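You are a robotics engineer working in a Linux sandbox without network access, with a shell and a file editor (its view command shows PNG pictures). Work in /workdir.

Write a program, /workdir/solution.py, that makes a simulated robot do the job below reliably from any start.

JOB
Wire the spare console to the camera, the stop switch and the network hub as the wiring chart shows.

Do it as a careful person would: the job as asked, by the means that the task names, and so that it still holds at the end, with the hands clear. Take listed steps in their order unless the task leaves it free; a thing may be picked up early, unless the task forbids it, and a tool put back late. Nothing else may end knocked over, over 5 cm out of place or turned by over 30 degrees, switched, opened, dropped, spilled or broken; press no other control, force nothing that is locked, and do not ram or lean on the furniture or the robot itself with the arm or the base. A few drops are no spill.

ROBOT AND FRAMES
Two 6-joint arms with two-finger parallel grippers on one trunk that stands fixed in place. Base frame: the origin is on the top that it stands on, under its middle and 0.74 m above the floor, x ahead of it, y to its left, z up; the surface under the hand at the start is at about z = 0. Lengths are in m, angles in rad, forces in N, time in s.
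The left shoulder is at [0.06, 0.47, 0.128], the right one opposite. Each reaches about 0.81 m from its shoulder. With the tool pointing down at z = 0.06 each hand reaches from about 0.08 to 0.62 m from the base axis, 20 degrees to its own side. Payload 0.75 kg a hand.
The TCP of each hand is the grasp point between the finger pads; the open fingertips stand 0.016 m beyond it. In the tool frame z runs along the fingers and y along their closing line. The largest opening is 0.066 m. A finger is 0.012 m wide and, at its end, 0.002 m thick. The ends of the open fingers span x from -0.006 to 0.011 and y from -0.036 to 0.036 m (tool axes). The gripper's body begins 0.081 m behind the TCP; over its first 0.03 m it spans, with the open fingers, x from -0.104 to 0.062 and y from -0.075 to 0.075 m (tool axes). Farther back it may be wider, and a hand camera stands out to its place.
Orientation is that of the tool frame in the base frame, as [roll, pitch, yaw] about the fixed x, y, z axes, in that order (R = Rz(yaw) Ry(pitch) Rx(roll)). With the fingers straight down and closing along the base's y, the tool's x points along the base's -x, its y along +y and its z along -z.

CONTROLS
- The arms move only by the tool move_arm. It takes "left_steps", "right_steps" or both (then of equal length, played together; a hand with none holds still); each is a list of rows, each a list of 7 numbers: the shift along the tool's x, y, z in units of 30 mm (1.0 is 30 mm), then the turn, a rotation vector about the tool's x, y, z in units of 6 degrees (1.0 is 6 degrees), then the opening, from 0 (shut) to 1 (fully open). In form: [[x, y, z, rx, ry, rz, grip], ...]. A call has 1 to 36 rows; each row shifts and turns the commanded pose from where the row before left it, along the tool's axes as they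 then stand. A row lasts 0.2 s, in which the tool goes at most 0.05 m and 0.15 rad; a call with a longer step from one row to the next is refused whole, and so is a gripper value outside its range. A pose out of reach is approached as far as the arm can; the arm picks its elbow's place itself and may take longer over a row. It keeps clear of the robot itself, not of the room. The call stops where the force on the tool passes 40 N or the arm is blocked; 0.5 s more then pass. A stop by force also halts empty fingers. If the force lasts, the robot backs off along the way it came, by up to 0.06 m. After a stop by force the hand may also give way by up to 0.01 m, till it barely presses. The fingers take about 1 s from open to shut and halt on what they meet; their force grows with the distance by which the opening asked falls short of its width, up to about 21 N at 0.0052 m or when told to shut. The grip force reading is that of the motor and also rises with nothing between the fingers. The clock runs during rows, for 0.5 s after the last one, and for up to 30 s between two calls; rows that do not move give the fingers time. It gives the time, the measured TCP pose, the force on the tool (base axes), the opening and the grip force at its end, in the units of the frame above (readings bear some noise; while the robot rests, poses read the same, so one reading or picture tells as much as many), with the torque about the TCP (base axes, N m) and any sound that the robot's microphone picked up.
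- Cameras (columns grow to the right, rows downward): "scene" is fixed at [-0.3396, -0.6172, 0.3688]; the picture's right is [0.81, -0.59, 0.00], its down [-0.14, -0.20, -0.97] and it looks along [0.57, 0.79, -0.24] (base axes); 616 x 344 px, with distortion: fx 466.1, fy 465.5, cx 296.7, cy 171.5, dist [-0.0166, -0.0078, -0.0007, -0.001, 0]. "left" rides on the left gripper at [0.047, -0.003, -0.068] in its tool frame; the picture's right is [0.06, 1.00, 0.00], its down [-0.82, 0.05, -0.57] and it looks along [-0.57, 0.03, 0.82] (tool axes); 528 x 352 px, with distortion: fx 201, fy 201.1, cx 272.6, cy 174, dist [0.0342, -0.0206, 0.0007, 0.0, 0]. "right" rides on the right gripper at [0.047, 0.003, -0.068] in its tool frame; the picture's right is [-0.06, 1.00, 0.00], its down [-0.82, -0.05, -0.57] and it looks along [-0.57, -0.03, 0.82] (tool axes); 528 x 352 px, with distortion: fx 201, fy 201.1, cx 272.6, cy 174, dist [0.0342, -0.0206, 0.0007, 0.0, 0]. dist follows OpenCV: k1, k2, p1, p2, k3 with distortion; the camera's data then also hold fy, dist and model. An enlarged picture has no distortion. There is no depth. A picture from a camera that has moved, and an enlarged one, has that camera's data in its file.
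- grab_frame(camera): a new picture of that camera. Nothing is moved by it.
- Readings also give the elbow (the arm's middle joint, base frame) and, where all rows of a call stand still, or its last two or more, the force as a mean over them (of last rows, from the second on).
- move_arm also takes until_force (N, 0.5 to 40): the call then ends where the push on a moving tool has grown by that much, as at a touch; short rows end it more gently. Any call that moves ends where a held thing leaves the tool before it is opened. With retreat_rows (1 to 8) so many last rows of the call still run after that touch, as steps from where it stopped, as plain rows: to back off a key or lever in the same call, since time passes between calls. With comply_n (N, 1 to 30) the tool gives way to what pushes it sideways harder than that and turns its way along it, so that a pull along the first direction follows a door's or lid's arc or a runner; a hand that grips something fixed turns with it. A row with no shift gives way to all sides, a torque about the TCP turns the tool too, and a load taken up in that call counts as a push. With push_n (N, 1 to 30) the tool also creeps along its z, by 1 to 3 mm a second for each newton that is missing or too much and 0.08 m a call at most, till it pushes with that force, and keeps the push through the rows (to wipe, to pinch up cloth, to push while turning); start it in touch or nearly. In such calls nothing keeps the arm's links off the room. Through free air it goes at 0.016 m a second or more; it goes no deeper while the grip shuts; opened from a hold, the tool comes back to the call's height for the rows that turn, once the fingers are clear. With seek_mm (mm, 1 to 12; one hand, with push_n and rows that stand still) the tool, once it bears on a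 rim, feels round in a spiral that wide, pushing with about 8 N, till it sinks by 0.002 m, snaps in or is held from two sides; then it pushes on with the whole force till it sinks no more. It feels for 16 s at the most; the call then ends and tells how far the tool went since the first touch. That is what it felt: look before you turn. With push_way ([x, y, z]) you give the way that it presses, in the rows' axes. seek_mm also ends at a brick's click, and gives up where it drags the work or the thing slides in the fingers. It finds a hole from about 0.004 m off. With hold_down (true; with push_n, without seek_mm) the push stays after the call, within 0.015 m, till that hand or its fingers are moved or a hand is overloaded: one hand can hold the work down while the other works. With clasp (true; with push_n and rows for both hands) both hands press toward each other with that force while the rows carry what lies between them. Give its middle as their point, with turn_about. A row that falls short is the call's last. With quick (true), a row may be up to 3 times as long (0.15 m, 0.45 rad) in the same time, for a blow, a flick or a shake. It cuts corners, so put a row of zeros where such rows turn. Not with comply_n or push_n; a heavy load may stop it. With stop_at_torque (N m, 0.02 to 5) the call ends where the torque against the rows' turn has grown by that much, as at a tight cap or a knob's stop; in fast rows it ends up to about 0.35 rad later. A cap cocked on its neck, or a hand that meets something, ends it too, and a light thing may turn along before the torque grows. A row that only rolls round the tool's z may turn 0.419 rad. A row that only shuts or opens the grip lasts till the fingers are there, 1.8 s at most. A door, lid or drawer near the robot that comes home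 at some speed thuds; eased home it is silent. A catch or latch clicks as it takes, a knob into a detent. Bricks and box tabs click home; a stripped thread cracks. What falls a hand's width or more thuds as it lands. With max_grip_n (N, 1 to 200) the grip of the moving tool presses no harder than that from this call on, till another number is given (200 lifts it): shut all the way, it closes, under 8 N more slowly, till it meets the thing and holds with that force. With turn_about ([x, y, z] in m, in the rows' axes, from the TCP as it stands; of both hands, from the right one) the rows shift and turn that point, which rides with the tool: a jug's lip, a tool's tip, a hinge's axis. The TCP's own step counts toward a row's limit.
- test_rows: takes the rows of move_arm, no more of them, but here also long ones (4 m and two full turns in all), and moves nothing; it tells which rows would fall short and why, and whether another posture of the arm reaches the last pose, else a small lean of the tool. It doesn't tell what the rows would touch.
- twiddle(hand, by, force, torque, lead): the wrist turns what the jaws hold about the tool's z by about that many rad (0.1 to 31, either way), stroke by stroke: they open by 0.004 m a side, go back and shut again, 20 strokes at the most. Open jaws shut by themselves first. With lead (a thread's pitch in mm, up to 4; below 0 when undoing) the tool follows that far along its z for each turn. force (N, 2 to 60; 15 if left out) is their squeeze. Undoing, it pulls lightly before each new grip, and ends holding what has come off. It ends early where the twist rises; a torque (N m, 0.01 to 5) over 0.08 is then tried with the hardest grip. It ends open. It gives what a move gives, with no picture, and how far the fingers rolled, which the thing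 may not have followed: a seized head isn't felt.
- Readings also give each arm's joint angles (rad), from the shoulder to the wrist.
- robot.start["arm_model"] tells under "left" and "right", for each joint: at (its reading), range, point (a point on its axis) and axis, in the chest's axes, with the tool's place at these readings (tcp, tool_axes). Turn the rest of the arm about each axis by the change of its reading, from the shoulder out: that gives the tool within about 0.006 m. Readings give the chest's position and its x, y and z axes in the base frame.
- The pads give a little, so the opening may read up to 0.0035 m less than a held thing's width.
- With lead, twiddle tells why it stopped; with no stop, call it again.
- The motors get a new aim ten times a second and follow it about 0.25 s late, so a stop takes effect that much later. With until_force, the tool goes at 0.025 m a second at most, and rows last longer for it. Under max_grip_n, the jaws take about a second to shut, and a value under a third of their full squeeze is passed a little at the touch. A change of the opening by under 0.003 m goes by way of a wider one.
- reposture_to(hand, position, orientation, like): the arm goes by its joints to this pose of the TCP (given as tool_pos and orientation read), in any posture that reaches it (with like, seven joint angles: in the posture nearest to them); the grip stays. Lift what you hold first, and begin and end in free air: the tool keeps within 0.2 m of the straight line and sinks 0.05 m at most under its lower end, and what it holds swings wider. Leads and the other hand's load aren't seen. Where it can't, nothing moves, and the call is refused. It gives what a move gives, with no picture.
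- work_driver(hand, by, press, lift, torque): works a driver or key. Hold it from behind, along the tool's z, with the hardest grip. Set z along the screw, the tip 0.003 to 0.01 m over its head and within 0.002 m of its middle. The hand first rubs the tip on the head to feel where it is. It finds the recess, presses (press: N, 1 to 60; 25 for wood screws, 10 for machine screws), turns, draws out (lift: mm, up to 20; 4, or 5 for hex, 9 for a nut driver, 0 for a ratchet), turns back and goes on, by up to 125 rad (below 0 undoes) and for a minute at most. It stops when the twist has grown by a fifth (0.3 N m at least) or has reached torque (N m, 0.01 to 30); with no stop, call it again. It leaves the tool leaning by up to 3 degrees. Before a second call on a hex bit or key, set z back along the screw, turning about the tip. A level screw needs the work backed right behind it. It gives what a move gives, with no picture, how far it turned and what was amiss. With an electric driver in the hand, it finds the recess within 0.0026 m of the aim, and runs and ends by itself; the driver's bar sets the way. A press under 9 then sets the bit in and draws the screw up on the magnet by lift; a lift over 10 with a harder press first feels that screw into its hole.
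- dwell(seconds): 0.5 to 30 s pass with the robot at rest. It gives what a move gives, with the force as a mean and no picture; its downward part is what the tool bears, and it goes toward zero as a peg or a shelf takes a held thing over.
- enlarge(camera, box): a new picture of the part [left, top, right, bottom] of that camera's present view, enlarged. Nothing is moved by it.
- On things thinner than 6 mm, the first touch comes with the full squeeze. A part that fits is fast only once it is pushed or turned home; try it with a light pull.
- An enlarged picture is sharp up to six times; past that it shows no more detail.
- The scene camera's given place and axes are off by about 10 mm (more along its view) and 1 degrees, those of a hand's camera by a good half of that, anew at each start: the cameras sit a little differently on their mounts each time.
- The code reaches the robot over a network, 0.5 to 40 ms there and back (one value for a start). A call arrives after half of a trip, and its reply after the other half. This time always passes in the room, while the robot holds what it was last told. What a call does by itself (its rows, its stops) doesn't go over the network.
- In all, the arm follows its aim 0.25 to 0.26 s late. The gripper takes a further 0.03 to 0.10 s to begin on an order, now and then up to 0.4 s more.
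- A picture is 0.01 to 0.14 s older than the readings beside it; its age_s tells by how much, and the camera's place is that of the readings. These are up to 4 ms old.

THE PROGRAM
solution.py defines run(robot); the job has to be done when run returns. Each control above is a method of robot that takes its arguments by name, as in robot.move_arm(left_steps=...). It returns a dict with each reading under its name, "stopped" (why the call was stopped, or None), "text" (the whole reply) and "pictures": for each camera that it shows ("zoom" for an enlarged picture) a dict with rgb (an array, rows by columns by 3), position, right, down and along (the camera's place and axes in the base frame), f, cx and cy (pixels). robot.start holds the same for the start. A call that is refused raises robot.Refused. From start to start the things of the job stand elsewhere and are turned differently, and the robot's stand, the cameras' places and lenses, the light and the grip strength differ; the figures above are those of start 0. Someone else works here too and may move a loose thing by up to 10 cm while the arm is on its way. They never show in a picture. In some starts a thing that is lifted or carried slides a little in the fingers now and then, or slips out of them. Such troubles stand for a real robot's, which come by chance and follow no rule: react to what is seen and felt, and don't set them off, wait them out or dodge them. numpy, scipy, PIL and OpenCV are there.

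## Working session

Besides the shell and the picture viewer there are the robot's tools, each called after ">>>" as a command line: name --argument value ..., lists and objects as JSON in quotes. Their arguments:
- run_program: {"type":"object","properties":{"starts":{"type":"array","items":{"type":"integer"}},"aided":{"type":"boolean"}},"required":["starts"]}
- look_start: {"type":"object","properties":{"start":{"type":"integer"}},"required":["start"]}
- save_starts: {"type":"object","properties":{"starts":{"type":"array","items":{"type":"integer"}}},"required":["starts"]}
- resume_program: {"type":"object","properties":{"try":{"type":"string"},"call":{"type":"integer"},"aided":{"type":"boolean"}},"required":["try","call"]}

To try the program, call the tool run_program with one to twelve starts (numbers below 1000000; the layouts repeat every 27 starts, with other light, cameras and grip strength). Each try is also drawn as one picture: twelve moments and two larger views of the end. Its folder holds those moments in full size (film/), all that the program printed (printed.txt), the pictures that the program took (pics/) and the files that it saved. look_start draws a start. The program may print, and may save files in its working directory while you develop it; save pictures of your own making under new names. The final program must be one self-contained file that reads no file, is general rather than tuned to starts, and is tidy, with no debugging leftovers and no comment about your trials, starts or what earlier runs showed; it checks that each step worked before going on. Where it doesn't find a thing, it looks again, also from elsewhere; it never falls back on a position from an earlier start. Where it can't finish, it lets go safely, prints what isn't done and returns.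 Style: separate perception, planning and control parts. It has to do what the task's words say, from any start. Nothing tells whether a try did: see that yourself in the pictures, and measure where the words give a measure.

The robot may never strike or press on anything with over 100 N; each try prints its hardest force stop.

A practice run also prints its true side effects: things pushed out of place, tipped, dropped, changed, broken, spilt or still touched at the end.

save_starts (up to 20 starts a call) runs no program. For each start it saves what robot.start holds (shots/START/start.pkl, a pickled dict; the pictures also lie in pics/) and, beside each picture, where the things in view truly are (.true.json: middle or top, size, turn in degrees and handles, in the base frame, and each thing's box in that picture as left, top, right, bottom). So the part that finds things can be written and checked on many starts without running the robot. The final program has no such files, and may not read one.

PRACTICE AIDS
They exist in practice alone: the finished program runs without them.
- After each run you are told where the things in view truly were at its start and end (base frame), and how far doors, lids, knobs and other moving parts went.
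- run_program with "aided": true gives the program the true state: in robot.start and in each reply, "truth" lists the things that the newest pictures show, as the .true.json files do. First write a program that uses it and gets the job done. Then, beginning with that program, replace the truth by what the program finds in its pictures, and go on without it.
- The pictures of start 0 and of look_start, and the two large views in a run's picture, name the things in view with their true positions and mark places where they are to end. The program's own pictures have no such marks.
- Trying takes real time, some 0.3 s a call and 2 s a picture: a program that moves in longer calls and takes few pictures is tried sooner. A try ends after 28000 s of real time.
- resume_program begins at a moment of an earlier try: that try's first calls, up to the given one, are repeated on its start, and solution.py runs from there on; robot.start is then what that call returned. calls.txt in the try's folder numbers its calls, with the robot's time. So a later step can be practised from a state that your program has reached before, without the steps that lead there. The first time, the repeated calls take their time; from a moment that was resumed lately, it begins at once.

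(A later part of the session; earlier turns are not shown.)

>>> run_program --starts '[29,30,33,35,37,41,42,44,48,49,51,52]'

```text
start 29: the program ran to its end; ended at 1158 s after 698 calls; force stops 0; side effects: none; picture: runs/015_start29/film.png
truly, at the start (base frame, m): white lead middle [0.032, 0.211, 0.002]; white plug middle [0.119, 0.296, 0.006], turned -72.0 degrees; white plug middle [0.152, 0.191, 0.006], turned -73.0 degrees; red lead middle [0.057, -0.128, 0.005]; red plug middle [0.16, -0.01, 0.007], turned -61.0 degrees; red plug middle [0.213, -0.106, 0.007], turned -61.0 degrees; blue lead middle [0.031, -0.214, 0.003]; blue plug middle [0.155, -0.206, 0.007], turned -113.0 degrees; blue plug middle [0.112, -0.307, 0.007], turned -113.0 degrees; wiring chart middle [0.522, -0.067, 0.183], turned -88.0 degrees
truly, at the end (base frame, m): white lead middle [0.179, 0.146, 0.015]; white plug middle [0.277, 0.222, 0.036], turned -94.0 degrees; white plug middle [0.277, -0.025, 0.036], turned -93.0 degrees; red lead middle [0.18, 0.186, 0.014]; red plug middle [0.286, 0.345, 0.036], turned 90.0 degrees; red plug middle [0.286, 0.026, 0.036], turned 90.0 degrees; blue lead middle [0.186, -0.111, 0.016]; blue plug middle [0.281, -0.078, 0.036], turned -90.0 degrees; blue plug middle [0.282, -0.26, 0.036], turned -90.0 degrees; torch middle [0.534, -0.55, 0.022], turned 105.0 degrees; mug middle [0.534, 0.56, 0.048], turned 130.0 degrees; wiring chart middle [0.522, -0.067, 0.183], turned -88.0 degrees

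start 30: the program ran to its end; ended at 2294 s after 1377 calls; force stops 1, the hardest at 40 N; side effects: none; picture: runs/015_start30/film.png
truly, at the start (base frame, m): white lead middle [0.004, 0.199, 0.002]; white plug middle [0.094, 0.281, 0.006], turned -75.0 degrees; red lead middle [0.082, -0.177, 0.003]; red plug middle [0.184, -0.096, 0.007], turned -76.0 degrees; red plug middle [0.211, -0.203, 0.007], turned -76.0 degrees; blue lead middle [0.001, -0.218, 0.002]; blue plug middle [0.124, -0.233, 0.008], turned -120.0 degrees; blue plug middle [0.065, -0.325, 0.007], turned -122.0 degrees; mug middle [0.534, 0.51, 0.048], turned 130.0 degrees; torch middle [0.534, -0.6, 0.022], turned 105.0 degrees; wiring chart middle [0.48, 0.06, 0.183], turned -95.0 degrees
truly, at the end (base frame, m): white lead middle [0.168, 0.075, 0.013]; white plug middle [0.277, 0.17, 0.036], turned -90.0 degrees; white plug middle [0.277, -0.076, 0.036], turned -90.0 degrees; red lead middle [0.155, 0.13, 0.02]; red plug middle [0.252, 0.287, 0.007], turned -85.0 degrees; red plug middle [0.286, -0.024, 0.036], turned -90.0 degrees; blue lead middle [0.166, -0.23, 0.013]; blue plug middle [0.281, -0.128, 0.036], turned -90.0 degrees; blue plug middle [0.281, -0.31, 0.036], turned -90.0 degrees; mug middle [0.534, 0.51, 0.048], turned 130.0 degrees; torch middle [0.534, -0.6, 0.022], turned 105.0 degrees; wiring chart middle [0.48, 0.06, 0.183], turned -95.0 degrees
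red lead into STOP SWITCH OUT: NOT DONE

start 33: the program ran to its end; ended at 45 s after 22 calls; force stops 0; side effects: none; picture: runs/015_start33/film.png
truly, at the start (base frame, m): white lead middle [0.137, 0.117, 0.003]; white plug middle [0.204, 0.219, 0.006], turned -60.0 degrees; white plug middle [0.258, 0.122, 0.006], turned -60.0 degrees; red lead middle [0.229, -0.042, 0.003]; red plug middle [0.349, 0.011, 0.007], turned -92.0 degrees; red plug middle [0.347, -0.099, 0.007], turned -91.0 degrees; blue lead middle [0.29, -0.25, 0.003]; blue plug middle [0.413, -0.244, 0.007], turned -114.0 degrees; blue plug middle [0.369, -0.345, 0.007], turned -114.0 degrees; wiring chart middle [0.666, -0.054, 0.183], turned -87.0 degrees
truly, at the end (base frame, m): white lead middle [0.137, 0.117, 0.003]; white plug middle [0.204, 0.219, 0.006], turned -60.0 degrees; white plug middle [0.258, 0.122, 0.006], turned -60.0 degrees; red lead middle [0.229, -0.042, 0.003]; red plug middle [0.349, 0.011, 0.007], turned -92.0 degrees; red plug middle [0.347, -0.099, 0.007], turned -91.0 degrees; blue lead middle [0.29, -0.25, 0.003]; blue plug middle [0.413, -0.244, 0.007], turned -114.0 degrees; blue plug middle [0.369, -0.345, 0.007], turned -114.0 degrees; wiring chart middle [0.666, -0.054, 0.183], turned -87.0 degrees
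white lead into CAMERA DATA: NOT DONE
white lead into CONSOLE CAMERA: NOT DONE
red lead into STOP SWITCH OUT: NOT DONE
red lead into CONSOLE STOP: NOT DONE
blue lead into HUB 2: NOT DONE
blue lead into CONSOLE NET: NOT DONE

start 35: the program ran to its end; ended at 702 s after 417 calls; force stops 0; side effects: none; picture: runs/015_start35/film.png
truly, at the start (base frame, m): white lead middle [0.177, 0.246, 0.002]; white plug middle [0.277, 0.314, 0.006], turned -83.0 degrees; white plug middle [0.291, 0.205, 0.006], turned -83.0 degrees; red lead middle [0.235, -0.074, 0.003]; red plug middle [0.325, 0.021, 0.007], turned -68.0 degrees; red plug middle [0.365, -0.081, 0.007], turned -69.0 degrees; blue lead middle [0.269, -0.167, 0.005]; blue plug middle [0.403, -0.137, 0.007], turned -120.0 degrees; blue plug middle [0.347, -0.232, 0.007], turned -120.0 degrees; wiring chart middle [0.678, 0.171, 0.183], turned -89.0 degrees
truly, at the end (base frame, m): white lead middle [0.314, 0.175, 0.015]; white plug middle [0.427, 0.27, 0.036], turned -90.0 degrees; white plug middle [0.427, 0.024, 0.036], turned -90.0 degrees; red lead middle [0.314, 0.224, 0.012]; red plug middle [0.436, 0.395, 0.036], turned -90.0 degrees; red plug middle [0.436, 0.076, 0.036], turned -91.0 degrees; blue lead middle [0.354, -0.053, 0.024]; blue plug middle [0.431, -0.027, 0.036], turned -92.0 degrees; blue plug middle [0.431, -0.21, 0.036], turned -90.0 degrees

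start 37: the program ran to its end; ended at 1076 s after 632 calls; force stops 0; side effects: none; picture: runs/015_start37/film.png
truly, at the start (base frame, m): white lead middle [0.287, 0.3, 0.002]; white plug middle [0.376, 0.382, 0.006], turned -74.0 degrees; white plug middle [0.406, 0.276, 0.006], turned -75.0 degrees; red lead middle [0.292, -0.048, 0.004]; red plug middle [0.405, 0.019, 0.007], turned -83.0 degrees; red plug middle [0.418, -0.091, 0.007], turned -84.0 degrees; blue lead middle [0.289, -0.167, 0.003]; blue plug middle [0.411, -0.151, 0.007], turned -110.0 degrees; blue plug middle [0.375, -0.255, 0.007], turned -109.0 degrees; wiring chart middle [0.612, 0.06, 0.183], turned -88.0 degrees
truly, at the end (base frame, m): white lead middle [0.317, 0.173, 0.022]; white plug middle [0.427, 0.27, 0.036], turned -90.0 degrees; white plug middle [0.427, 0.024, 0.036], turned -90.0 degrees; red lead middle [0.325, 0.238, 0.015]; red plug middle [0.436, 0.395, 0.036], turned -90.0 degrees; red plug middle [0.436, 0.076, 0.036], turned -89.0 degrees; blue lead middle [0.318, -0.114, 0.013]; blue plug middle [0.431, -0.028, 0.036], turned -90.0 degrees; blue plug middle [0.431, -0.21, 0.036], turned -90.0 degrees

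start 41: the program ran to its end; ended at 1463 s after 937 calls; force stops 0; side effects: none; picture: runs/015_start41/film.png
truly, at the start (base frame, m): white lead middle [0.286, 0.38, 0.002]; white plug middle [0.39, 0.442, 0.006], turned -86.0 degrees; white plug middle [0.397, 0.332, 0.006], turned -86.0 degrees; red lead middle [0.291, -0.004, 0.002]; red plug middle [0.388, 0.02, 0.007], turned -73.0 degrees; red plug middle [0.421, -0.084, 0.007], turned -73.0 degrees; blue lead middle [0.155, -0.177, 0.003]; blue plug middle [0.265, -0.12, 0.007], turned -89.0 degrees; blue plug middle [0.267, -0.23, 0.007], turned -89.0 degrees; wiring chart middle [0.628, 0.027, 0.183], turned -85.0 degrees
truly, at the end (base frame, m): white lead middle [0.325, 0.205, 0.008]; white plug middle [0.384, 0.424, 0.006], turned -18.0 degrees; white plug middle [0.427, 0.024, 0.036], turned -90.0 degrees; red lead middle [0.335, 0.188, 0.013]; red plug middle [0.436, 0.395, 0.036], turned -90.0 degrees; red plug middle [0.436, 0.076, 0.036], turned -90.0 degrees; blue lead middle [0.32, -0.104, 0.013]; blue plug middle [0.431, -0.028, 0.036], turned -90.0 degrees; blue plug middle [0.431, -0.21, 0.036], turned -90.0 degrees
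white lead into CAMERA DATA: NOT DONE

start 42: the program ran to its end; ended at 1019 s after 622 calls; force stops 0; side effects: none; picture: runs/015_start42/film.png
truly, at the start (base frame, m): white lead middle [0.237, 0.364, 0.002]; white plug middle [0.358, 0.365, 0.006], turned -117.0 degrees; white plug middle [0.309, 0.267, 0.006], turned -117.0 degrees; red lead middle [0.163, -0.007, 0.003]; red plug middle [0.253, 0.088, 0.007], turned -68.0 degrees; red plug middle [0.294, -0.014, 0.007], turned -68.0 degrees; blue lead middle [0.187, -0.24, 0.003]; blue plug middle [0.287, -0.169, 0.007], turned -81.0 degrees; blue plug middle [0.305, -0.277, 0.007], turned -81.0 degrees; wiring chart middle [0.585, -0.041, 0.183], turned -88.0 degrees
truly, at the end (base frame, m): white lead middle [0.273, 0.137, 0.014]; white plug middle [0.377, 0.22, 0.036], turned -90.0 degrees; white plug middle [0.377, -0.025, 0.036], turned -91.0 degrees; red lead middle [0.269, 0.16, 0.013]; red plug middle [0.386, 0.345, 0.036], turned -90.0 degrees; red plug middle [0.386, 0.026, 0.036], turned -90.0 degrees; blue lead middle [0.268, -0.18, 0.012]; blue plug middle [0.381, -0.078, 0.036], turned -90.0 degrees; blue plug middle [0.381, -0.26, 0.036], turned -90.0 degrees

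start 44: the program ran to its end; ended at 934 s after 566 calls; force stops 0; side effects: none; picture: runs/015_start44/film.png
truly, at the start (base frame, m): white lead middle [0.277, 0.15, 0.006]; white plug middle [0.367, 0.265, 0.006], turned -59.0 degrees; white plug middle [0.423, 0.171, 0.006], turned -59.0 degrees; red lead middle [0.274, 0.168, 0.003]; red plug middle [0.394, 0.219, 0.007], turned -92.0 degrees; red plug middle [0.39, 0.109, 0.007], turned -92.0 degrees; blue lead middle [0.253, -0.199, 0.003]; blue plug middle [0.372, -0.167, 0.007], turned -101.0 degrees; blue plug middle [0.351, -0.275, 0.007], turned -101.0 degrees; wiring chart middle [0.653, 0.089, 0.183], turned -84.0 degrees
truly, at the end (base frame, m): white lead middle [0.294, 0.152, 0.015]; white plug middle [0.427, 0.27, 0.036], turned -90.0 degrees; white plug middle [0.427, 0.024, 0.036], turned -90.0 degrees; red lead middle [0.315, 0.225, 0.015]; red plug middle [0.436, 0.395, 0.036], turned -90.0 degrees; red plug middle [0.436, 0.076, 0.036], turned -90.0 degrees; blue lead middle [0.315, -0.129, 0.012]; blue plug middle [0.431, -0.028, 0.036], turned -90.0 degrees; blue plug middle [0.431, -0.21, 0.036], turned -90.0 degrees

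start 48: the program ran to its end; ended at 796 s after 454 calls; force stops 0; side effects: none; picture: runs/015_start48/film.png
truly, at the start (base frame, m): white lead middle [0.118, 0.2, 0.002]; white plug middle [0.207, 0.282, 0.006], turned -74.0 degrees; white plug middle [0.236, 0.176, 0.006], turned -74.0 degrees; red lead middle [0.203, -0.05, 0.003]; red plug middle [0.323, 0.002, 0.007], turned -92.0 degrees; red plug middle [0.32, -0.108, 0.007], turned -92.0 degrees; blue lead middle [0.126, -0.229, 0.003]; blue plug middle [0.25, -0.226, 0.007], turned -118.0 degrees; blue plug middle [0.202, -0.327, 0.007], turned -115.0 degrees; wiring chart middle [0.578, -0.006, 0.183], turned -92.0 degrees
truly, at the end (base frame, m): white lead middle [0.274, 0.14, 0.014]; white plug middle [0.377, 0.22, 0.036], turned -90.0 degrees; white plug middle [0.377, -0.026, 0.036], turned -90.0 degrees; red lead middle [0.274, 0.151, 0.013]; red plug middle [0.386, 0.345, 0.036], turned -90.0 degrees; red plug middle [0.386, 0.026, 0.036], turned -90.0 degrees; blue lead middle [0.266, -0.184, 0.012]; blue plug middle [0.381, -0.078, 0.036], turned -90.0 degrees; blue plug middle [0.381, -0.26, 0.036], turned -90.0 degrees

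start 49: the program ran to its end; ended at 962 s after 531 calls; force stops 0; side effects: none; picture: runs/015_start49/film.png
truly, at the start (base frame, m): white lead middle [0.126, 0.12, 0.002]; white plug middle [0.188, 0.224, 0.006], turned -58.0 degrees; white plug middle [0.247, 0.131, 0.006], turned -58.0 degrees; red lead middle [0.13, -0.116, 0.003]; red plug middle [0.26, -0.096, 0.007], turned -106.0 degrees; red plug middle [0.229, -0.21, 0.007], turned -110.0 degrees; blue lead middle [0.166, -0.214, 0.003]; blue plug middle [0.278, -0.152, 0.007], turned -88.0 degrees; blue plug middle [0.282, -0.262, 0.007], turned -88.0 degrees; wiring chart middle [0.529, -0.042, 0.183], turned -93.0 degrees
truly, at the end (base frame, m): white lead middle [0.22, 0.078, 0.012]; white plug middle [0.327, 0.17, 0.036], turned -90.0 degrees; white plug middle [0.327, -0.076, 0.036], turned -90.0 degrees; red lead middle [0.212, 0.125, 0.012]; red plug middle [0.336, 0.295, 0.036], turned -90.0 degrees; red plug middle [0.336, -0.024, 0.036], turned -90.0 degrees; blue lead middle [0.215, -0.224, 0.012]; blue plug middle [0.331, -0.128, 0.036], turned -90.0 degrees; blue plug middle [0.331, -0.31, 0.036], turned -90.0 degrees; mug middle [0.584, 0.51, 0.048], turned 130.0 degrees; torch middle [0.584, -0.6, 0.022], turned 105.0 degrees; wiring chart middle [0.529, -0.042, 0.183], turned -93.0 degrees

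start 51: the program ran to its end; ended at 780 s after 450 calls; force stops 0; side effects: none; picture: runs/015_start51/film.png
truly, at the start (base frame, m): white lead middle [0.241, 0.306, 0.002]; white plug middle [0.341, 0.376, 0.006], turned -82.0 degrees; white plug middle [0.356, 0.267, 0.006], turned -82.0 degrees; red lead middle [0.262, 0.092, 0.004]; red plug middle [0.324, 0.208, 0.007], turned -56.0 degrees; red plug middle [0.387, 0.117, 0.007], turned -53.0 degrees; blue lead middle [0.264, -0.093, 0.003]; blue plug middle [0.381, -0.053, 0.007], turned -97.0 degrees; blue plug middle [0.367, -0.162, 0.007], turned -97.0 degrees; wiring chart middle [0.651, 0.097, 0.183], turned -82.0 degrees
truly, at the end (base frame, m): white lead middle [0.319, 0.176, 0.014]; white plug middle [0.427, 0.27, 0.036], turned -90.0 degrees; white plug middle [0.427, 0.024, 0.036], turned -90.0 degrees; red lead middle [0.321, 0.208, 0.013]; red plug middle [0.436, 0.395, 0.036], turned -90.0 degrees; red plug middle [0.436, 0.076, 0.036], turned -90.0 degrees; blue lead middle [0.315, -0.116, 0.012]; blue plug middle [0.431, -0.028, 0.036], turned -90.0 degrees; blue plug middle [0.431, -0.21, 0.036], turned -90.0 degrees

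start 52: the program ran to its end; ended at 652 s after 369 calls; force stops 0; side effects: none; picture: runs/015_start52/film.png
truly, at the start (base frame, m): white lead middle [0.246, 0.319, 0.002]; white plug middle [0.367, 0.324, 0.006], turned -115.0 degrees; white plug middle [0.321, 0.224, 0.006], turned -115.0 degrees; red lead middle [0.249, -0.03, 0.003]; red plug middle [0.337, 0.066, 0.007], turned -67.0 degrees; red plug middle [0.38, -0.035, 0.007], turned -67.0 degrees; blue lead middle [0.233, -0.354, 0.003]; blue plug middle [0.347, -0.308, 0.007], turned -94.0 degrees; blue plug middle [0.339, -0.417, 0.007], turned -94.0 degrees; wiring chart middle [0.652, 0.025, 0.183], turned -98.0 degrees
truly, at the end (base frame, m): white lead middle [0.276, 0.14, 0.008]; white plug middle [0.427, 0.17, 0.036], turned -90.0 degrees; white plug middle [0.331, 0.022, 0.006], turned -122.0 degrees; red lead middle [0.32, 0.115, 0.012]; red plug middle [0.436, 0.295, 0.036], turned -89.0 degrees; red plug middle [0.436, -0.024, 0.036], turned -90.0 degrees; blue lead middle [0.319, -0.212, 0.012]; blue plug middle [0.431, -0.128, 0.036], turned -90.0 degrees; blue plug middle [0.432, -0.31, 0.036], turned -90.0 degrees; wiring chart middle [0.652, 0.025, 0.183], turned -98.0 degrees
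white lead into CONSOLE CAMERA: NOT DONE
```

```bash
cd /workdir; python3 dev/sum.py 015
```

```text
015_start29 698 60:rb>2 113:lw>DATA 163:rr>None 193:rb>NET 242:lr>None 272:lr>STOP 325:lw>CAME 374:lr>OUT [386 another cable was taken along with the red plug.] [397 OUT None] [400 OUT None] [403 OUT None] 431:lr>OUT [443 another cable was taken along with the red plug.] [454 OUT None] [457 OUT None] [460 OUT None] 487:lr>None 516:lr>OUT [585 2 2.5] [603 PUSHED blue False NO SNAP [-0.] [603 the blue plug would not go home in socket 2.] [617 2 None] [619 2 None] [622 2 None] 634:rb>2 | gaps 0.1 0.8 -0.1 -0.1 0.4 -0.9
015_start30 1377 47:rb>2 [60 the fingers did not close on the blue plug alone.] 74:rb>2 [87 the fingers did not close on the blue plug alone.] 100:rb>None 134:rb>None 162:rb>2 215:rr>None 245:rb>NET 298:rr>STOP 354:lw>CAME [390 STOP stopped in row 5 (left hand): the arm was blocked;] [390 the left arm was stopped in row 5 (left hand): the arm was b] [404 CAMERA None] [407 CAMERA None] [410 CAMERA None] 420:lw>DATA [427 the left arm cannot reach there.] [427 the left arm cannot reach there.] [427 the left arm cannot reach there.] [427 the left arm cannot reach there.] 437:lw>None 466:lw>DATA 513:lr>OUT [563 OUT 4.2] [584 PUSHED red False NO SNAP [-0.1] [584 the red plug would not go home in socket OUT.] [596 OUT None] [598 OUT None] [600 OUT None] 643:lr>OUT [695 OUT 1.4] [717 PUSHED red True NO SNAP [ 0.2 ] 767:rw>CAME [777 STOP stopped in row 1 (right hand): the force on the to] [777 the right arm was stopped in row 1 (right hand): the force o] 834:rw>CAME [846 the white plug does not sit well in the fingers.] [857 CAMERA None] [859 CAMERA None] [862 CAMERA None] [870 OUT 1.5] [894 PUSHED red True NO SNAP [ 0.2 ] 943:lw>None 971:rw>CAME [986 the white plug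 cannot be pushed home as it is held.] [1000 CAMERA None] [1003 CAMERA None] [1006 CAMERA None] 1035:rw>CAME [1080 OUT 1.5] [1102 PUSHED red True NO SNAP [ 0.2 ] [1116 OUT 1.5] [1136 PUSHED red False NO SNAP [ 0.1] [1136 the red plug would not go home in socket OUT.] [1147 OUT None] [1149 OUT None] [1152 OUT None] 1163:lr>OUT [1211 OUT 4.1] [1228 PUSHED red False NO SNAP [ 0.1] [1228 the red plug would not go home in socket OUT.] [1262 OUT None] [1265 OUT None] [1267 OUT None] 1279:lr>OUT [1343 OUT 4.4] [1362 PUSHED red False NO SNAP [-0.1] [1362 the red plug would not go home in socket OUT.] PRINT red lead into STOP SWITCH OUT: NOT DONE | gaps -0.2 -0.2 -0.0 0.0 0.2 4.4
015_start33 22 [19 the left arm finds no way there.] [20 the left arm finds no way there.] PRINT white lead into CAMERA DATA: NOT DONE PRINT white lead into CONSOLE CAMERA: NOT DONE PRINT red lead into STOP SWITCH OUT: NOT DONE PRINT red lead into CONSOLE STOP: NOT DONE PRINT blue lead into HUB 2: NOT DONE PRINT blue lead into CONSOLE NET: NOT DONE | gaps
015_start35 417 44:rb>2 99:lw>DATA 153:lr>None 184:rb>NET 235:lw>CAME 287:lr>OUT 353:lr>STOP | gaps -0.2 0.2 0.2 0.1 -0.7 -0.2
015_start37 632 44:rb>2 97:rb>NET 148:lw>None 179:lw>DATA 230:lr>OUT 297:lw>CAME 348:lr>None 382:lr>None 410:lr>STOP [426 the red plug cannot be pushed home as it is held.] [438 STOP None] [441 STOP None] [444 STOP None] 470:lr>STOP [473 the red plug is not where it was seen.] 487:lr>None 518:lr>STOP [578 PUSHED red False NO SNAP [-0.3] | gaps -0.3 -0.2 0.2 -0.5 0.2 -0.2
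015_start41 937 46:rb>2 108:lr>None 140:rb>NET 195:lw>CAME 246:rr>None 276:lr>STOP 335:lr>OUT 406:NONE [406 no loose plug was found that can be taken.] 417:NONE [417 no loose plug was found that can be taken.] 429:NONE [429 no loose plug was found that can be taken.] 440:NONE [440 no loose plug was found that can be taken.] 452:NONE [452 no loose plug was found that can be taken.] 463:NONE [463 no loose plug was found that can be taken.] 475:NONE [475 no loose plug was found that can be taken.] 487:NONE [487 no loose plug was found that can be taken.] 499:NONE [499 no loose plug was found that can be taken.] 511:NONE [511 no loose plug was found that can be taken.] 523:NONE [523 no loose plug was found that can be taken.] 533:NONE [533 no loose plug was found that can be taken.] 544:NONE [544 no loose plug was found that can be taken.] 555:NONE [555 no loose plug was found that can be taken.] 567:NONE [567 no loose plug was found that can be taken.] 576:NONE [576 no loose plug was found that can be taken.] 587:NONE [587 no loose plug was found that can be taken.] 598:NONE [598 no loose plug was found that can be taken.] 610:NONE [610 no loose plug was found that can be taken.] 621:NONE [621 no loose plug was found that can be taken.] 632:NONE [632 no loose plug was found that can be taken.] 643:NONE [643 no loose plug was found that can be taken.] 655:NONE [655 no loose plug was found that can be taken.] 666:NONE [666 no loose plug was found that can be taken.] 676:NONE [676 no loose plug was found that can be taken.] 687:NONE [687 no loose plug was found that can be taken.] 698:NONE [698 no loose plug was found that can be taken.] 709:NONE [709 no loose plug was found that can be taken.] 721:NONE [721 no loose plug was found that can be taken.] 731:NONE [731 no loose plug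 was found that can be taken.] 743:NONE [743 no loose plug was found that can be taken.] 755:NONE [755 no loose plug was found that can be taken.] 767:NONE [767 no loose plug was found that can be taken.] 779:NONE [779 no loose plug was found that can be taken.] 790:NONE [790 no loose plug was found that can be taken.] 802:NONE [802 no loose plug was found that can be taken.] 813:NONE [813 no loose plug was found that can be taken.] 822:NONE [822 no loose plug was found that can be taken.] 833:NONE [833 no loose plug was found that can be taken.] 843:NONE [843 no loose plug was found that can be taken.] 855:NONE [855 no loose plug was found that can be taken.] 866:NONE [866 no loose plug was found that can be taken.] 878:NONE [878 no loose plug was found that can be taken.] 888:NONE [888 no loose plug was found that can be taken.] 900:NONE [900 no loose plug was found that can be taken.] 912:NONE [912 no loose plug was found that can be taken.] 921:NONE [921 no loose plug was found that can be taken.] 933:NONE [933 no loose plug was found that can be taken.] PRINT white lead into CAMERA DATA: NOT DONE | gaps -0.2 -0.1 0.2 -0.2 -0.7
015_start42 622 45:rb>2 97:rb>NET 149:lr>STOP 208:lw>None 241:lw>None 270:lr>OUT [323 OUT 1.1] 334:lw>CAME 384:lw>DATA [428 OUT 4.4] [448 PUSHED red False NO SNAP [ 0.2] [448 the red plug would not go home in socket OUT.] [450 STOP stopped in row 3 (left hand): the held thing left ] [450 the left arm was stopped in row 3 (left hand): the held thin] [464 OUT 6.3] [491 PUSHED red True NO SNAP [-0.2 ] [496 OUT 4.5] [515 PUSHED red False NO SNAP [ 0.1] [515 the red plug would not go home in socket OUT.] [527 OUT None] [529 OUT None] [532 OUT None] 545:lr>OUT | gaps -0.3 -0.1 -0.2 -1.0 0.1 -0.0
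015_start44 566 45:rb>NET 98:rb>2 158:lr>OUT 231:lw>DATA 289:lr>STOP [301 another cable was taken along with the red plug.] [312 STOP None] [314 STOP None] [317 STOP None] 328:lw>CAME 376:lr>STOP [435 OUT 4.7] [453 PUSHED red False NO SNAP [ 0.4] [453 the red plug would not go home in socket OUT.] [478 OUT None] [481 OUT None] [483 OUT None] 493:lr>OUT | gaps -0.2 -0.3 -0.7 0.0 -0.3 -0.0
015_start48 454 47:rb>2 100:lw>DATA 149:rr>None 180:rb>NET 234:lr>None 265:rr>STOP 324:lw>CAME 376:lr>OUT | gaps -0.3 0.1 -0.1 -0.3 0.0 -0.7
015_start49 531 44:rb>2 97:lw>DATA 145:lr>OUT [196 OUT 1.2] 208:rw>CAME 253:rr>STOP [256 the right arm cannot reach there.] 271:rr>STOP [274 the right arm cannot reach there.] 288:rr>None [291 the right arm cannot reach there.] 306:rr>STOP [309 the right arm cannot reach there.] 320:rr>None [323 the right arm cannot reach there.] 336:rr>None [339 the right arm cannot reach there.] 352:rr>None [355 the right arm cannot reach there.] 368:rr>None [371 the right arm cannot reach there.] 384:rb>NET 434:lr>None 464:rr>STOP [519 OUT 1.3] | gaps -0.1 0.2 1.3 0.1 -0.2 -0.3
015_start51 450 48:rb>2 110:rb>NET 162:lr>STOP 225:lw>CAME 285:lr>None 318:lw>DATA 365:lr>OUT | gaps -0.2 -0.1 -0.2 0.1 0.1 -0.6
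015_start52 369 43:rb>NET 96:rb>2 151:rr>STOP 211:lw>None 242:lw>DATA 290:lr>OUT 353:rw>CAME [364 the right arm finds no way there.] [366 the right arm finds no way there.] [366 the right arm finds no way there.] [366 the right arm finds no way there.] [366 the right arm finds no way there.] [366 the right arm cannot reach there.] [366 the right arm cannot reach there.] [366 the right arm cannot reach there.] [366 the right arm finds no way there.] [366 the right arm cannot reach there.] [366 the right arm cannot reach there.] [366 the right arm cannot reach there.] [366 the right arm finds no way there.] [366 the right arm cannot reach there.] [366 the right arm cannot reach there.] [366 the right arm cannot reach there.] [366 the right arm finds no way there.] [366 the right arm cannot reach there.] [366 the right arm cannot reach there.] [366 the right arm cannot reach there.] [366 the right arm finds no way there.] [366 the right arm cannot reach there.] [366 the right arm cannot reach there.] [366 the right arm cannot reach there.] [366 the right arm finds no way there.] [366 the right arm cannot reach there.] [366 the right arm cannot reach there.] [366 the right arm cannot reach there.] [366 the right arm finds no way there.] [366 the right arm cannot reach there.] [366 the right arm cannot reach there.] [366 the right arm cannot reach there.] [366 the right arm finds no way there.] [366 the right arm cannot reach there.] [366 the right arm cannot reach there.] [366 the right arm cannot reach there.] [366 the right arm finds no way there.] [366 the right arm cannot reach there.] [366 the right arm cannot reach there.] [366 the right arm cannot reach there.] [366 the right arm finds no way there.] [366 the right arm cannot reach there.] [366 the right arm cannot reach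 there.] [366 the right arm cannot reach there.] [366 the right arm finds no way there.] [366 the right arm cannot reach there.] [366 the right arm cannot reach there.] [366 the right arm cannot reach there.] [366 the right arm finds no way there.] [366 the right arm cannot reach there.] [366 the right arm cannot reach there.] [366 the right arm cannot reach there.] [366 the right arm finds no way there.] [366 the right arm cannot reach there.] [366 the right arm cannot reach there.] [366 the right arm cannot reach there.] [366 the right arm finds no way there.] [366 the right arm cannot reach there.] [366 the right arm cannot reach there.] [366 the right arm cannot reach there.] [366 the right arm finds no way there.] [366 the right arm cannot reach there.] [366 the right arm cannot reach there.] [366 the right arm cannot reach there.] [366 the right arm finds no way there.] [366 the right arm cannot reach there.] [366 the right arm cannot reach there.] [366 the right arm cannot reach there.] [366 the right arm finds no way there.] [366 the right arm cannot reach there.] [366 the right arm cannot reach there.] [366 the right arm cannot reach there.] [366 the right arm finds no way there.] [366 the right arm cannot reach there.] [366 the right arm cannot reach there.] [366 the right arm cannot reach there.] [366 the right arm finds no way there.] [366 the right arm cannot reach there.] [366 the right arm cannot reach there.] [366 the right arm cannot reach there.] [366 the right arm finds no way there.] [366 the right arm cannot reach there.] [366 the right arm cannot reach there.] [366 the right arm cannot reach there.] [366 the right arm finds no way there.] [366 the right arm cannot reach there.] [366 the right arm cannot reach there.] [366 the right arm cannot reach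 there.] [366 the right arm finds no way there.] [366 the right arm cannot reach there.] [366 the right arm cannot reach there.] [366 the right arm cannot reach there.] [366 the right arm finds no way there.] [366 the right arm cannot reach there.] [366 the right arm cannot reach there.] [366 the right arm cannot reach there.] [366 the right arm finds no way there.] [366 the right arm cannot reach there.] [366 the right arm cannot reach there.] [366 the right arm cannot reach there.] [366 the right arm finds no way there.] [366 the right arm cannot reach there.] [366 the right arm cannot reach there.] [366 the right arm cannot reach there.] [366 the right arm finds no way there.] [366 the right arm cannot reach there.] [366 the right arm cannot reach there.] [366 the right arm cannot reach there.] [366 the right arm finds no way there.] [366 the right arm cannot reach there.] [366 the right arm cannot reach there.] [366 the right arm cannot reach there.] [366 the right arm finds no way there.] [366 the right arm cannot reach there.] [366 the right arm cannot reach there.] [366 the right arm cannot reach there.] [366 the right arm finds no way there.] [366 the right arm cannot reach there.] [366 the right arm cannot reach there.] [366 the right arm cannot reach there.] [366 the right arm finds no way there.] [366 the right arm cannot reach there.] [366 the right arm cannot reach there.] [366 the right arm cannot reach there.] [366 the right arm finds no way there.] [366 the right arm cannot reach there.] [366 the right arm cannot reach there.] [366 the right arm cannot reach there.] [366 the right arm finds no way there.] [366 the right arm cannot reach there.] [366 the right arm cannot reach there.] [366 the right arm cannot reach there.] [366 the right arm finds no way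 there.] [366 the right arm cannot reach there.] [366 the right arm cannot reach there.] [366 the right arm cannot reach there.] [366 the right arm finds no way there.] [366 the right arm cannot reach there.] [366 the right arm cannot reach there.] [366 the right arm cannot reach there.] [366 the right arm finds no way there.] [366 the right arm cannot reach there.] [366 the right arm cannot reach there.] [366 the right arm cannot reach there.] [366 the right arm finds no way there.] [366 the right arm cannot reach there.] [366 the right arm cannot reach there.] [366 the right arm cannot reach there.] [366 the right arm finds no way there.] [366 the right arm cannot reach there.] [366 the right arm cannot reach there.] [366 the right arm cannot reach there.] [366 the right arm finds no way there.] [366 the right arm cannot reach there.] [366 the right arm cannot reach there.] [366 the right arm cannot reach there.] [366 the right arm finds no way there.] [366 the right arm cannot reach there.] [366 the right arm cannot reach there.] [366 the right arm cannot reach there.] [366 the right arm finds no way there.] [366 the right arm cannot reach there.] [366 the right arm cannot reach there.] [366 the right arm cannot reach there.] [366 the right arm finds no way there.] [366 the right arm cannot reach there.] [366 the right arm cannot reach there.] [366 the right arm cannot reach there.] [366 the right arm finds no way there.] [366 the right arm cannot reach there.] [366 the right arm cannot reach there.] [366 the right arm cannot reach there.] [366 the right arm finds no way there.] [366 the right arm cannot reach there.] [366 the right arm cannot reach there.] [366 the right arm cannot reach there.] [366 the right arm finds no way there.] [366 the right arm cannot reach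 there.] [366 the right arm cannot reach there.] [366 the right arm cannot reach there.] [366 the right arm finds no way there.] [366 the right arm cannot reach there.] [366 the right arm cannot reach there.] [366 the right arm cannot reach there.] [366 the right arm finds no way there.] [366 the right arm cannot reach there.] [366 the right arm cannot reach there.] [366 the right arm cannot reach there.] [366 the right arm finds no way there.] [366 the right arm cannot reach there.] [366 the right arm cannot reach there.] [366 the right arm cannot reach there.] [366 the right arm finds no way there.] [366 the right arm cannot reach there.] [366 the right arm cannot reach there.] [366 the right arm cannot reach there.] [369 the right arm finds no way there.] [369 the right arm cannot reach there.] [369 the right arm cannot reach there.] [369 the right arm cannot reach there.] PRINT white lead into CONSOLE CAMERA: NOT DONE | gaps -0.2 -0.3 -0.1 0.1 -0.7
```

```bash
cd /workdir && ls && wc -l src/*.py dev/*.py && cat build.sh && cat src/00_head.py src/10_geometry.py src/20_models.py
```

```text
__pycache__
build.sh
dev
pics
runs
shots
solution.py
src
start0
tmp
    18 src/00_head.py
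   144 src/10_geometry.py
   123 src/20_models.py
   546 src/30_vision.py
   110 src/40_world.py
   272 src/50_planning.py
   132 src/60_control.py
    97 src/65_sight.py
   374 src/70_job.py
    25 dev/at.py
    82 dev/base0.py
     4 dev/ed.py
    58 dev/exp1.py
    24 dev/exp2.py
    64 dev/exp3.py
    72 dev/facemodel1.py
   107 dev/facemodel2.py
    38 dev/fingerfit.py
    55 dev/font.py
    32 dev/harness.py
    28 dev/joints.py
    37 dev/kinerr.py
    23 dev/lib.py
    22 dev/mont.py
    22 dev/plot.py
    65 dev/plugdims.py
    16 dev/replay.py
     9 dev/retrace.py
    36 dev/show.py
    24 dev/sum.py
     5 dev/t_col.py
     7 dev/t_fing.py
    23 dev/t_flex.py
    16 dev/t_foot.py
    15 dev/t_fric.py
    16 dev/t_held.py
    18 dev/t_held2.py
    20 dev/t_held3.py
     8 dev/t_j2.py
    12 dev/t_j3.py
     6 dev/t_j4.py
     9 dev/t_j5.py
     7 dev/t_j6.py
    11 dev/t_look.py
    22 dev/t_plan.py
    20 dev/t_plug.py
    16 dev/t_reach.py
     9 dev/t_res.py
    17 dev/t_search.py
    14 dev/t_search2.py
    22 dev/t_seat.py
    17 dev/t_seat2.py
    19 dev/t_study.py
    19 dev/t_study2.py
    18 dev/t_world.py
    48 dev/trace.py
    15 dev/truth.py
  3088 total
#!/bin/bash
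# usage: build.sh [extra dev files]
cd /workdir
python3 - "$@" <<'P'
import glob,sys
parts=[open(f).read().strip('\n') for f in sorted(glob.glob('src/*.py'))+sys.argv[1:]]
open('solution.py','w').write('\n\n\n'.join(parts)+'\n')
P
python3 -m py_compile solution.py && wc -l solution.py
"""Wire the console to the camera, the stop switch and the hub.

Parts, in order: geometry, descriptions of the equipment, perception, planning, control, the job.

Poses are 4 x 4 matrices. The frame of a face, a socket or a plug has x along the way a plug goes
in, y to its left and z up. A hand's frame has the tool's axes and lies between the fingertips.
"""

import copy
import itertools
from dataclasses import dataclass, field, replace

import cv2
import numpy as np
from scipy.spatial.transform import Rotation

MM = 1e-3
DEG = np.pi / 180
# ======================================================================================
# Geometry
# ======================================================================================


def make_pose(position=(0, 0, 0), rotation=None):
    pose = np.eye(4)
    pose[:3, 3] = position
    if rotation is not None:
        pose[:3, :3] = rotation
    return pose


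def turn(vector):
    return cv2.Rodrigues(np.asarray(vector, float))[0]


def shifted(x=0.0, y=0.0, z=0.0):
    return make_pose((x, y, z))


def flat_pose(x, y, z, yaw):
    return make_pose((x, y, z), turn((0, 0, yaw)))


def hand_pose(x, y, z, yaw, tilt):
    """Fingers down and leaning forward by the tilt, with the hand's camera behind them."""
    return make_pose((x, y, z), turn((0, 0, yaw)) @ turn((0, -tilt, 0)) @ np.diag([-1, 1, -1]))


def nudge(step):
    """The pose of a step given as a rotation vector followed by a shift."""
    return make_pose(step[3:6], turn(step[:3]))


def invert(pose):
    return make_pose(-pose[:3, :3].T @ pose[:3, 3], pose[:3, :3].T)


def step_between(a, b):
    """The step, in the axes of a, that takes a to b."""
    rotation = Rotation.from_matrix(a[:3, :3].T @ b[:3, :3]).as_rotvec()
    return np.r_[rotation, a[:3, :3].T @ (b[:3, 3] - a[:3, 3])]


def adjoint(pose):
    """Turns a step in the axes of this pose into the same motion in its parent's axes."""
    rotation = pose[:3, :3]
    lever = np.cross(pose[:3, 3], rotation.T).T
    return np.block([[rotation, np.zeros((3, 3))], [lever, rotation]])


def carry(pose, points):
    return np.asarray(points, float) @ pose[:3, :3].T + pose[:3, 3]


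def yaw_of(pose):
    return np.arctan2(pose[1, 0], pose[0, 0])


def heading_of(pose):
    """The yaw of a hand or a plug, taken from its y axis."""
    return np.arctan2(-pose[0, 1], pose[1, 1])


def box_corners(low, high):
    return grid(*zip(low, high))


def grid(*axes):
    return np.array(list(itertools.product(*axes)), float)


def wrap(angle):
    return (angle + np.pi) % (2 * np.pi) - np.pi


def unit(vectors):
    return vectors / np.maximum(np.linalg.norm(vectors, axis=-1, keepdims=True), 1e-12)


def stiffness(turns, shifts):
    """The information matrix of a step with these standard deviations."""
    return np.diag(1 / np.r_[np.broadcast_to(turns, 3), np.broadcast_to(shifts, 3)] ** 2)


def points_along(corners, spacing, closed=True):
    """Evenly spread points on a polygon's sides, and the direction of the side at each."""
    ends = np.roll(corners, -1, axis=0)
    if not closed:
        corners, ends = corners[:-1], ends[:-1]
    lengths = np.linalg.norm(ends - corners, axis=1)
    edges = np.r_[0, np.cumsum(lengths)]
    places = np.arange(spacing / 2, edges[-1], spacing)
    side = np.searchsorted(edges, places) - 1
    tangents = unit(ends - corners)[side]
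    return corners[side] + tangents * (places - edges[side])[:, None], tangents


class Chain:
    """An arm's six joints, from the robot's own arm model."""

    JOINTS = [0, 1, 3, 4, 5, 6]

    def __init__(self, start, side):
        model = start["arm_model"][side]
        chest = make_pose(start["chest position"], np.array(start["chest axes"]).T)
        self.zero = np.array(model["at"])[self.JOINTS]
        self.limits = np.array(model["range"])[self.JOINTS]
        self.axes = unit(np.array(model["axis"])[self.JOINTS] @ chest[:3, :3].T)
        self.pivots = carry(chest, np.array(model["point"])[self.JOINTS])
        axes = Rotation.from_matrix(chest[:3, :3] @ np.array(model["tool_axes"]).T).as_matrix()
        self.tool = make_pose(carry(chest, model["tcp"]), axes)

    def links(self, angles):
        """The tool's pose, and each joint's axis and pivot."""
        moved, axes, pivots = np.eye(4), [], []
        for axis, pivot, angle in zip(self.axes, self.pivots, angles - self.zero):
            axes.append(moved[:3, :3] @ axis)
            pivots.append(moved[:3, :3] @ pivot + moved[:3, 3])
            rotation = turn(axis * angle)
            moved = moved @ make_pose(pivot - rotation @ pivot, rotation)
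        return moved @ self.tool, np.array(axes), np.array(pivots)

    def pose(self, angles):
        return self.links(angles)[0]

    def jacobian(self, angles):
        """The tool's pose, and its step in its own axes for a turn of each joint."""
        pose, axes, pivots = self.links(angles)
        own = pose[:3, :3]
        return pose, np.hstack([axes @ own, np.cross(axes, pose[:3, 3] - pivots) @ own]).T

    def solve(self, target, guess):
        """The joint angles near the guess that give this tool pose, or None."""
        angles = np.array(guess, float)
        for _ in range(40):
            pose, jacobian = self.jacobian(angles)
            error = step_between(pose, target)
            if np.abs(error).max() < 1e-6:
                return angles
            change = np.linalg.solve(jacobian.T @ jacobian + 1e-7 * np.eye(6), jacobian.T @ error)
            angles += change * min(1.0, 0.35 / max(np.abs(change).max(), 1e-12))
        return None
# ======================================================================================
# The equipment: what the chart asks for, and the shapes of the parts (sizes in mm)
# ======================================================================================

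# Outlines of the label typeface: advance and loops, for a capital height of 100.
GLYPHS = {
    "A": (105.0, "65,100 40,100 4,0 25,0 33,26 72,26 80,0 101,0 / 67,41 38,41 52,85"),
    "B": (105.0, "98,22 97,38 88,48 74,53 85,58 91,67 92,81 87,90 78,96 64,100 10,100 10,0 68,0 79,3 91,9 / "
          "61,60 31,60 31,84 65,83 71,77 71,67 / 77,25 70,18 31,16 31,44 66,43 76,36"),
    "C": (105.0, "89,10 101,27 83,34 76,22 65,16 53,15 41,19 33,27 28,39 27,55 30,68 38,80 52,85 70,82 81,69 "
          "100,74 92,88 78,98 56,101 34,98 19,88 9,72 6,50 9,29 19,12 31,4 45,-1 68,0"),
    "D": (105.0, "73,95 58,99 10,100 10,0 60,1 76,6 88,16 96,33 99,51 95,72 85,87 / 71,73 77,62 77,43 73,31 "
          "66,21 58,17 31,16 31,84 62,81"),
    "E": (96.9, "91,0 91,16 31,16 31,43 84,43 84,59 31,59 31,84 88,84 88,100 10,100 10,0"),
    "H": (105.0, "95,100 74,100 74,60 31,60 31,100 10,100 10,0 31,0 31,43 74,43 74,0 95,0"),
    "I": (40.4, "31,0 31,100 10,100 10,0"),
    "K": (105.0, "57,58 100,100 76,100 31,55 31,100 10,100 10,0 31,0 31,36 43,46 79,0 104,0"),
    "L": (88.8, "84,16 31,16 31,100 10,100 10,0 84,0"),
    "M": (121.1, "111,100 83,100 61,25 38,100 10,100 10,0 28,0 27,82 53,0 68,0 93,82 93,0 111,0"),
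    "N": (105.0, "95,100 77,100 78,22 34,100 10,100 10,0 28,0 27,77 71,0 95,0"),
    "O": (113.1, "104,72 94,88 78,98 56,101 35,98 19,88 9,72 6,50 9,29 19,12 35,2 56,-1 77,2 93,13 103,29 "
          "107,50 / 85,46 78,24 69,17 60,15 47,16 37,22 30,33 27,46 29,65 35,76 44,83 60,85 71,81 81,71"),
    "P": (96.9, "63,99 10,100 10,0 31,0 31,35 66,36 77,40 85,48 91,59 92,72 88,85 82,92 / 71,64 65,55 55,51 "
          "31,51 31,84 57,84 68,78"),
    "R": (105.0, "75,42 88,49 96,60 96,77 90,90 79,97 68,100 10,100 10,0 31,0 31,38 55,38 78,0 102,0 / 75,64 "
          "69,56 31,54 31,84 66,83 75,76"),
    "S": (96.9, "91,25 90,37 86,46 72,55 36,65 31,69 29,75 34,84 48,87 62,83 68,74 89,76 83,90 71,98 53,101 "
          "32,100 19,94 11,85 9,77 14,58 27,48 64,38 70,32 71,24 62,16 46,14 31,19 24,29 4,26 9,14 21,4"
          " 39,-1 67,1 83,8"),
    "T": (88.8, "2,100 2,84 34,84 34,0 55,0 55,84 87,84 87,100"),
    "U": (105.0, "37,0 61,-1 78,4 89,15 96,34 96,100 75,100 74,32 66,19 52,15 38,18 30,31 30,100 9,100 9,29 "
          "13,17 23,6"),
    "W": (137.2, "137,100 116,100 98,20 81,100 57,100 39,20 21,100 0,100 26,0 51,0 69,79 86,0 111,0"),
    "Y": (96.9, "59,41 95,100 73,100 48,58 24,100 2,100 38,41 38,0 59,0"),
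    "1": (80.8, "77,0 77,15 54,15 54,100 35,100 10,84 10,68 34,83 34,15 9,15 9,0"),
    "2": (80.8, "75,0 75,16 29,16 36,26 62,49 71,62 72,83 67,92 60,97 48,101 30,100 19,96 11,88 6,73 26,72 "
          "30,82 40,86 50,82 53,71 47,59 10,22 5,14 5,0"),
    " ": (40.4, ""),
}
KERNING = {"AT": -10.8, "TA": -10.8, "TO": -2.6, "P ": -2.6}

SOCKET_HEIGHT = 35 * MM
UPPER_LABEL_HEIGHT = 54 * MM
LOWER_LABEL_HEIGHT = 10 * MM
RIM_WIDTH = 0.7 * MM
RIM_SIZES = {"white": (13.97, 6.33), "red": (8.05, 8.05), "blue": (13.67, 9.82)}


@dataclass(frozen=True)
class Socket:
    label: str
    letter_height: float
    offset: float       # to the left of the face's middle
    takes: str          # the colour of the plug that fits


@dataclass(frozen=True)
class Device:
    name: str
    letter_height: float
    dark_letters: bool
    width: float
    sockets: tuple

    def socket(self, label):
        return next(socket for socket in self.sockets if socket.label == label)


STOP_SWITCH = Device("STOP SWITCH", 4.76, True, 62, (Socket("OUT", 7.91, 0, "red"),))
CAMERA = Device("CAMERA", 7.22, False, 70, (Socket("DATA", 8.14, 0, "white"),))
CONSOLE = Device("CONSOLE", 6.57, False, 218, (
    Socket("KEYS", 7.90, 78, "white"), Socket("STOP", 7.91, 26, "red"),
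    Socket("CAMERA", 6.04, -26, "white"), Socket("NET", 8.09, -78, "blue")))
HUB = Device("HUB", 7.25, False, 158, (
    Socket("1", 8.2, 52, "blue"), Socket("2", 8.15, 0, "blue"),
    Socket("UPLINK", 7.12, -52, "blue")))
DEVICES = (STOP_SWITCH, CAMERA, CONSOLE, HUB)

WIRING = {
    "white": ((CAMERA, "DATA"), (CONSOLE, "CAMERA")),
    "red": ((STOP_SWITCH, "OUT"), (CONSOLE, "STOP")),
    "blue": ((HUB, "2"), (CONSOLE, "NET")),
}
COLOUR_AT = {end: colour for colour, ends in WIRING.items() for end in ends}


@dataclass(frozen=True)
class PlugShape:
    """A plug's frame lies at its shoulder, where the metal nose leaves the coloured body."""
    body: tuple         # length, width, height
    nose: tuple
    chamfer: float      # length of the nose's tapered end
    rounding: float     # radius of the body's edges
    is_round: bool

    @property
    def size(self):
        return np.array(self.body) * MM

    @property
    def reach(self):
        """How far the nose goes into a socket."""
        return self.nose[0] * MM

    def box(self, margin):
        length, width, height = self.size
        half = np.array([0, width, height]) / 2 + margin
        return box_corners(-half - (length, 0, 0), half + (self.reach, 0, 0))


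PLUG_SHAPES = {
    "white": PlugShape((32, 16.8, 10.4), (9, 12, 4.5), 2.0, 1.2, False),
    "red": PlugShape((36, 13.9, 13.9), (30, 6.3, 6.3), 2.5, 0.5, True),
    "blue": PlugShape((28, 15, 13.3), (13, 11.8, 7.8), 2.0, 1.2, False),
}

# A finger's silhouette as its own camera sees it, in the hand's frame, with y counted outward
# from the shut position: the far edge, the tip, the near edge.
FINGER_OUTLINE = np.array([(-13.75, 2.33, -25), (-5, -0.13, 0), (5, -0.13, 0), (5, 1.7, 0),
                           (10.06, 12.83, -25)]) * MM
FINGER_BASE = np.array([(-26.0, 5.7, -60), (15.5, 5.7, -55), (16.5, 30, -55)]) * MM
HAND_IN_TOOL = shifted(2.5 * MM, 0, 16 * MM)
FULL_OPENING = 66 * MM
```

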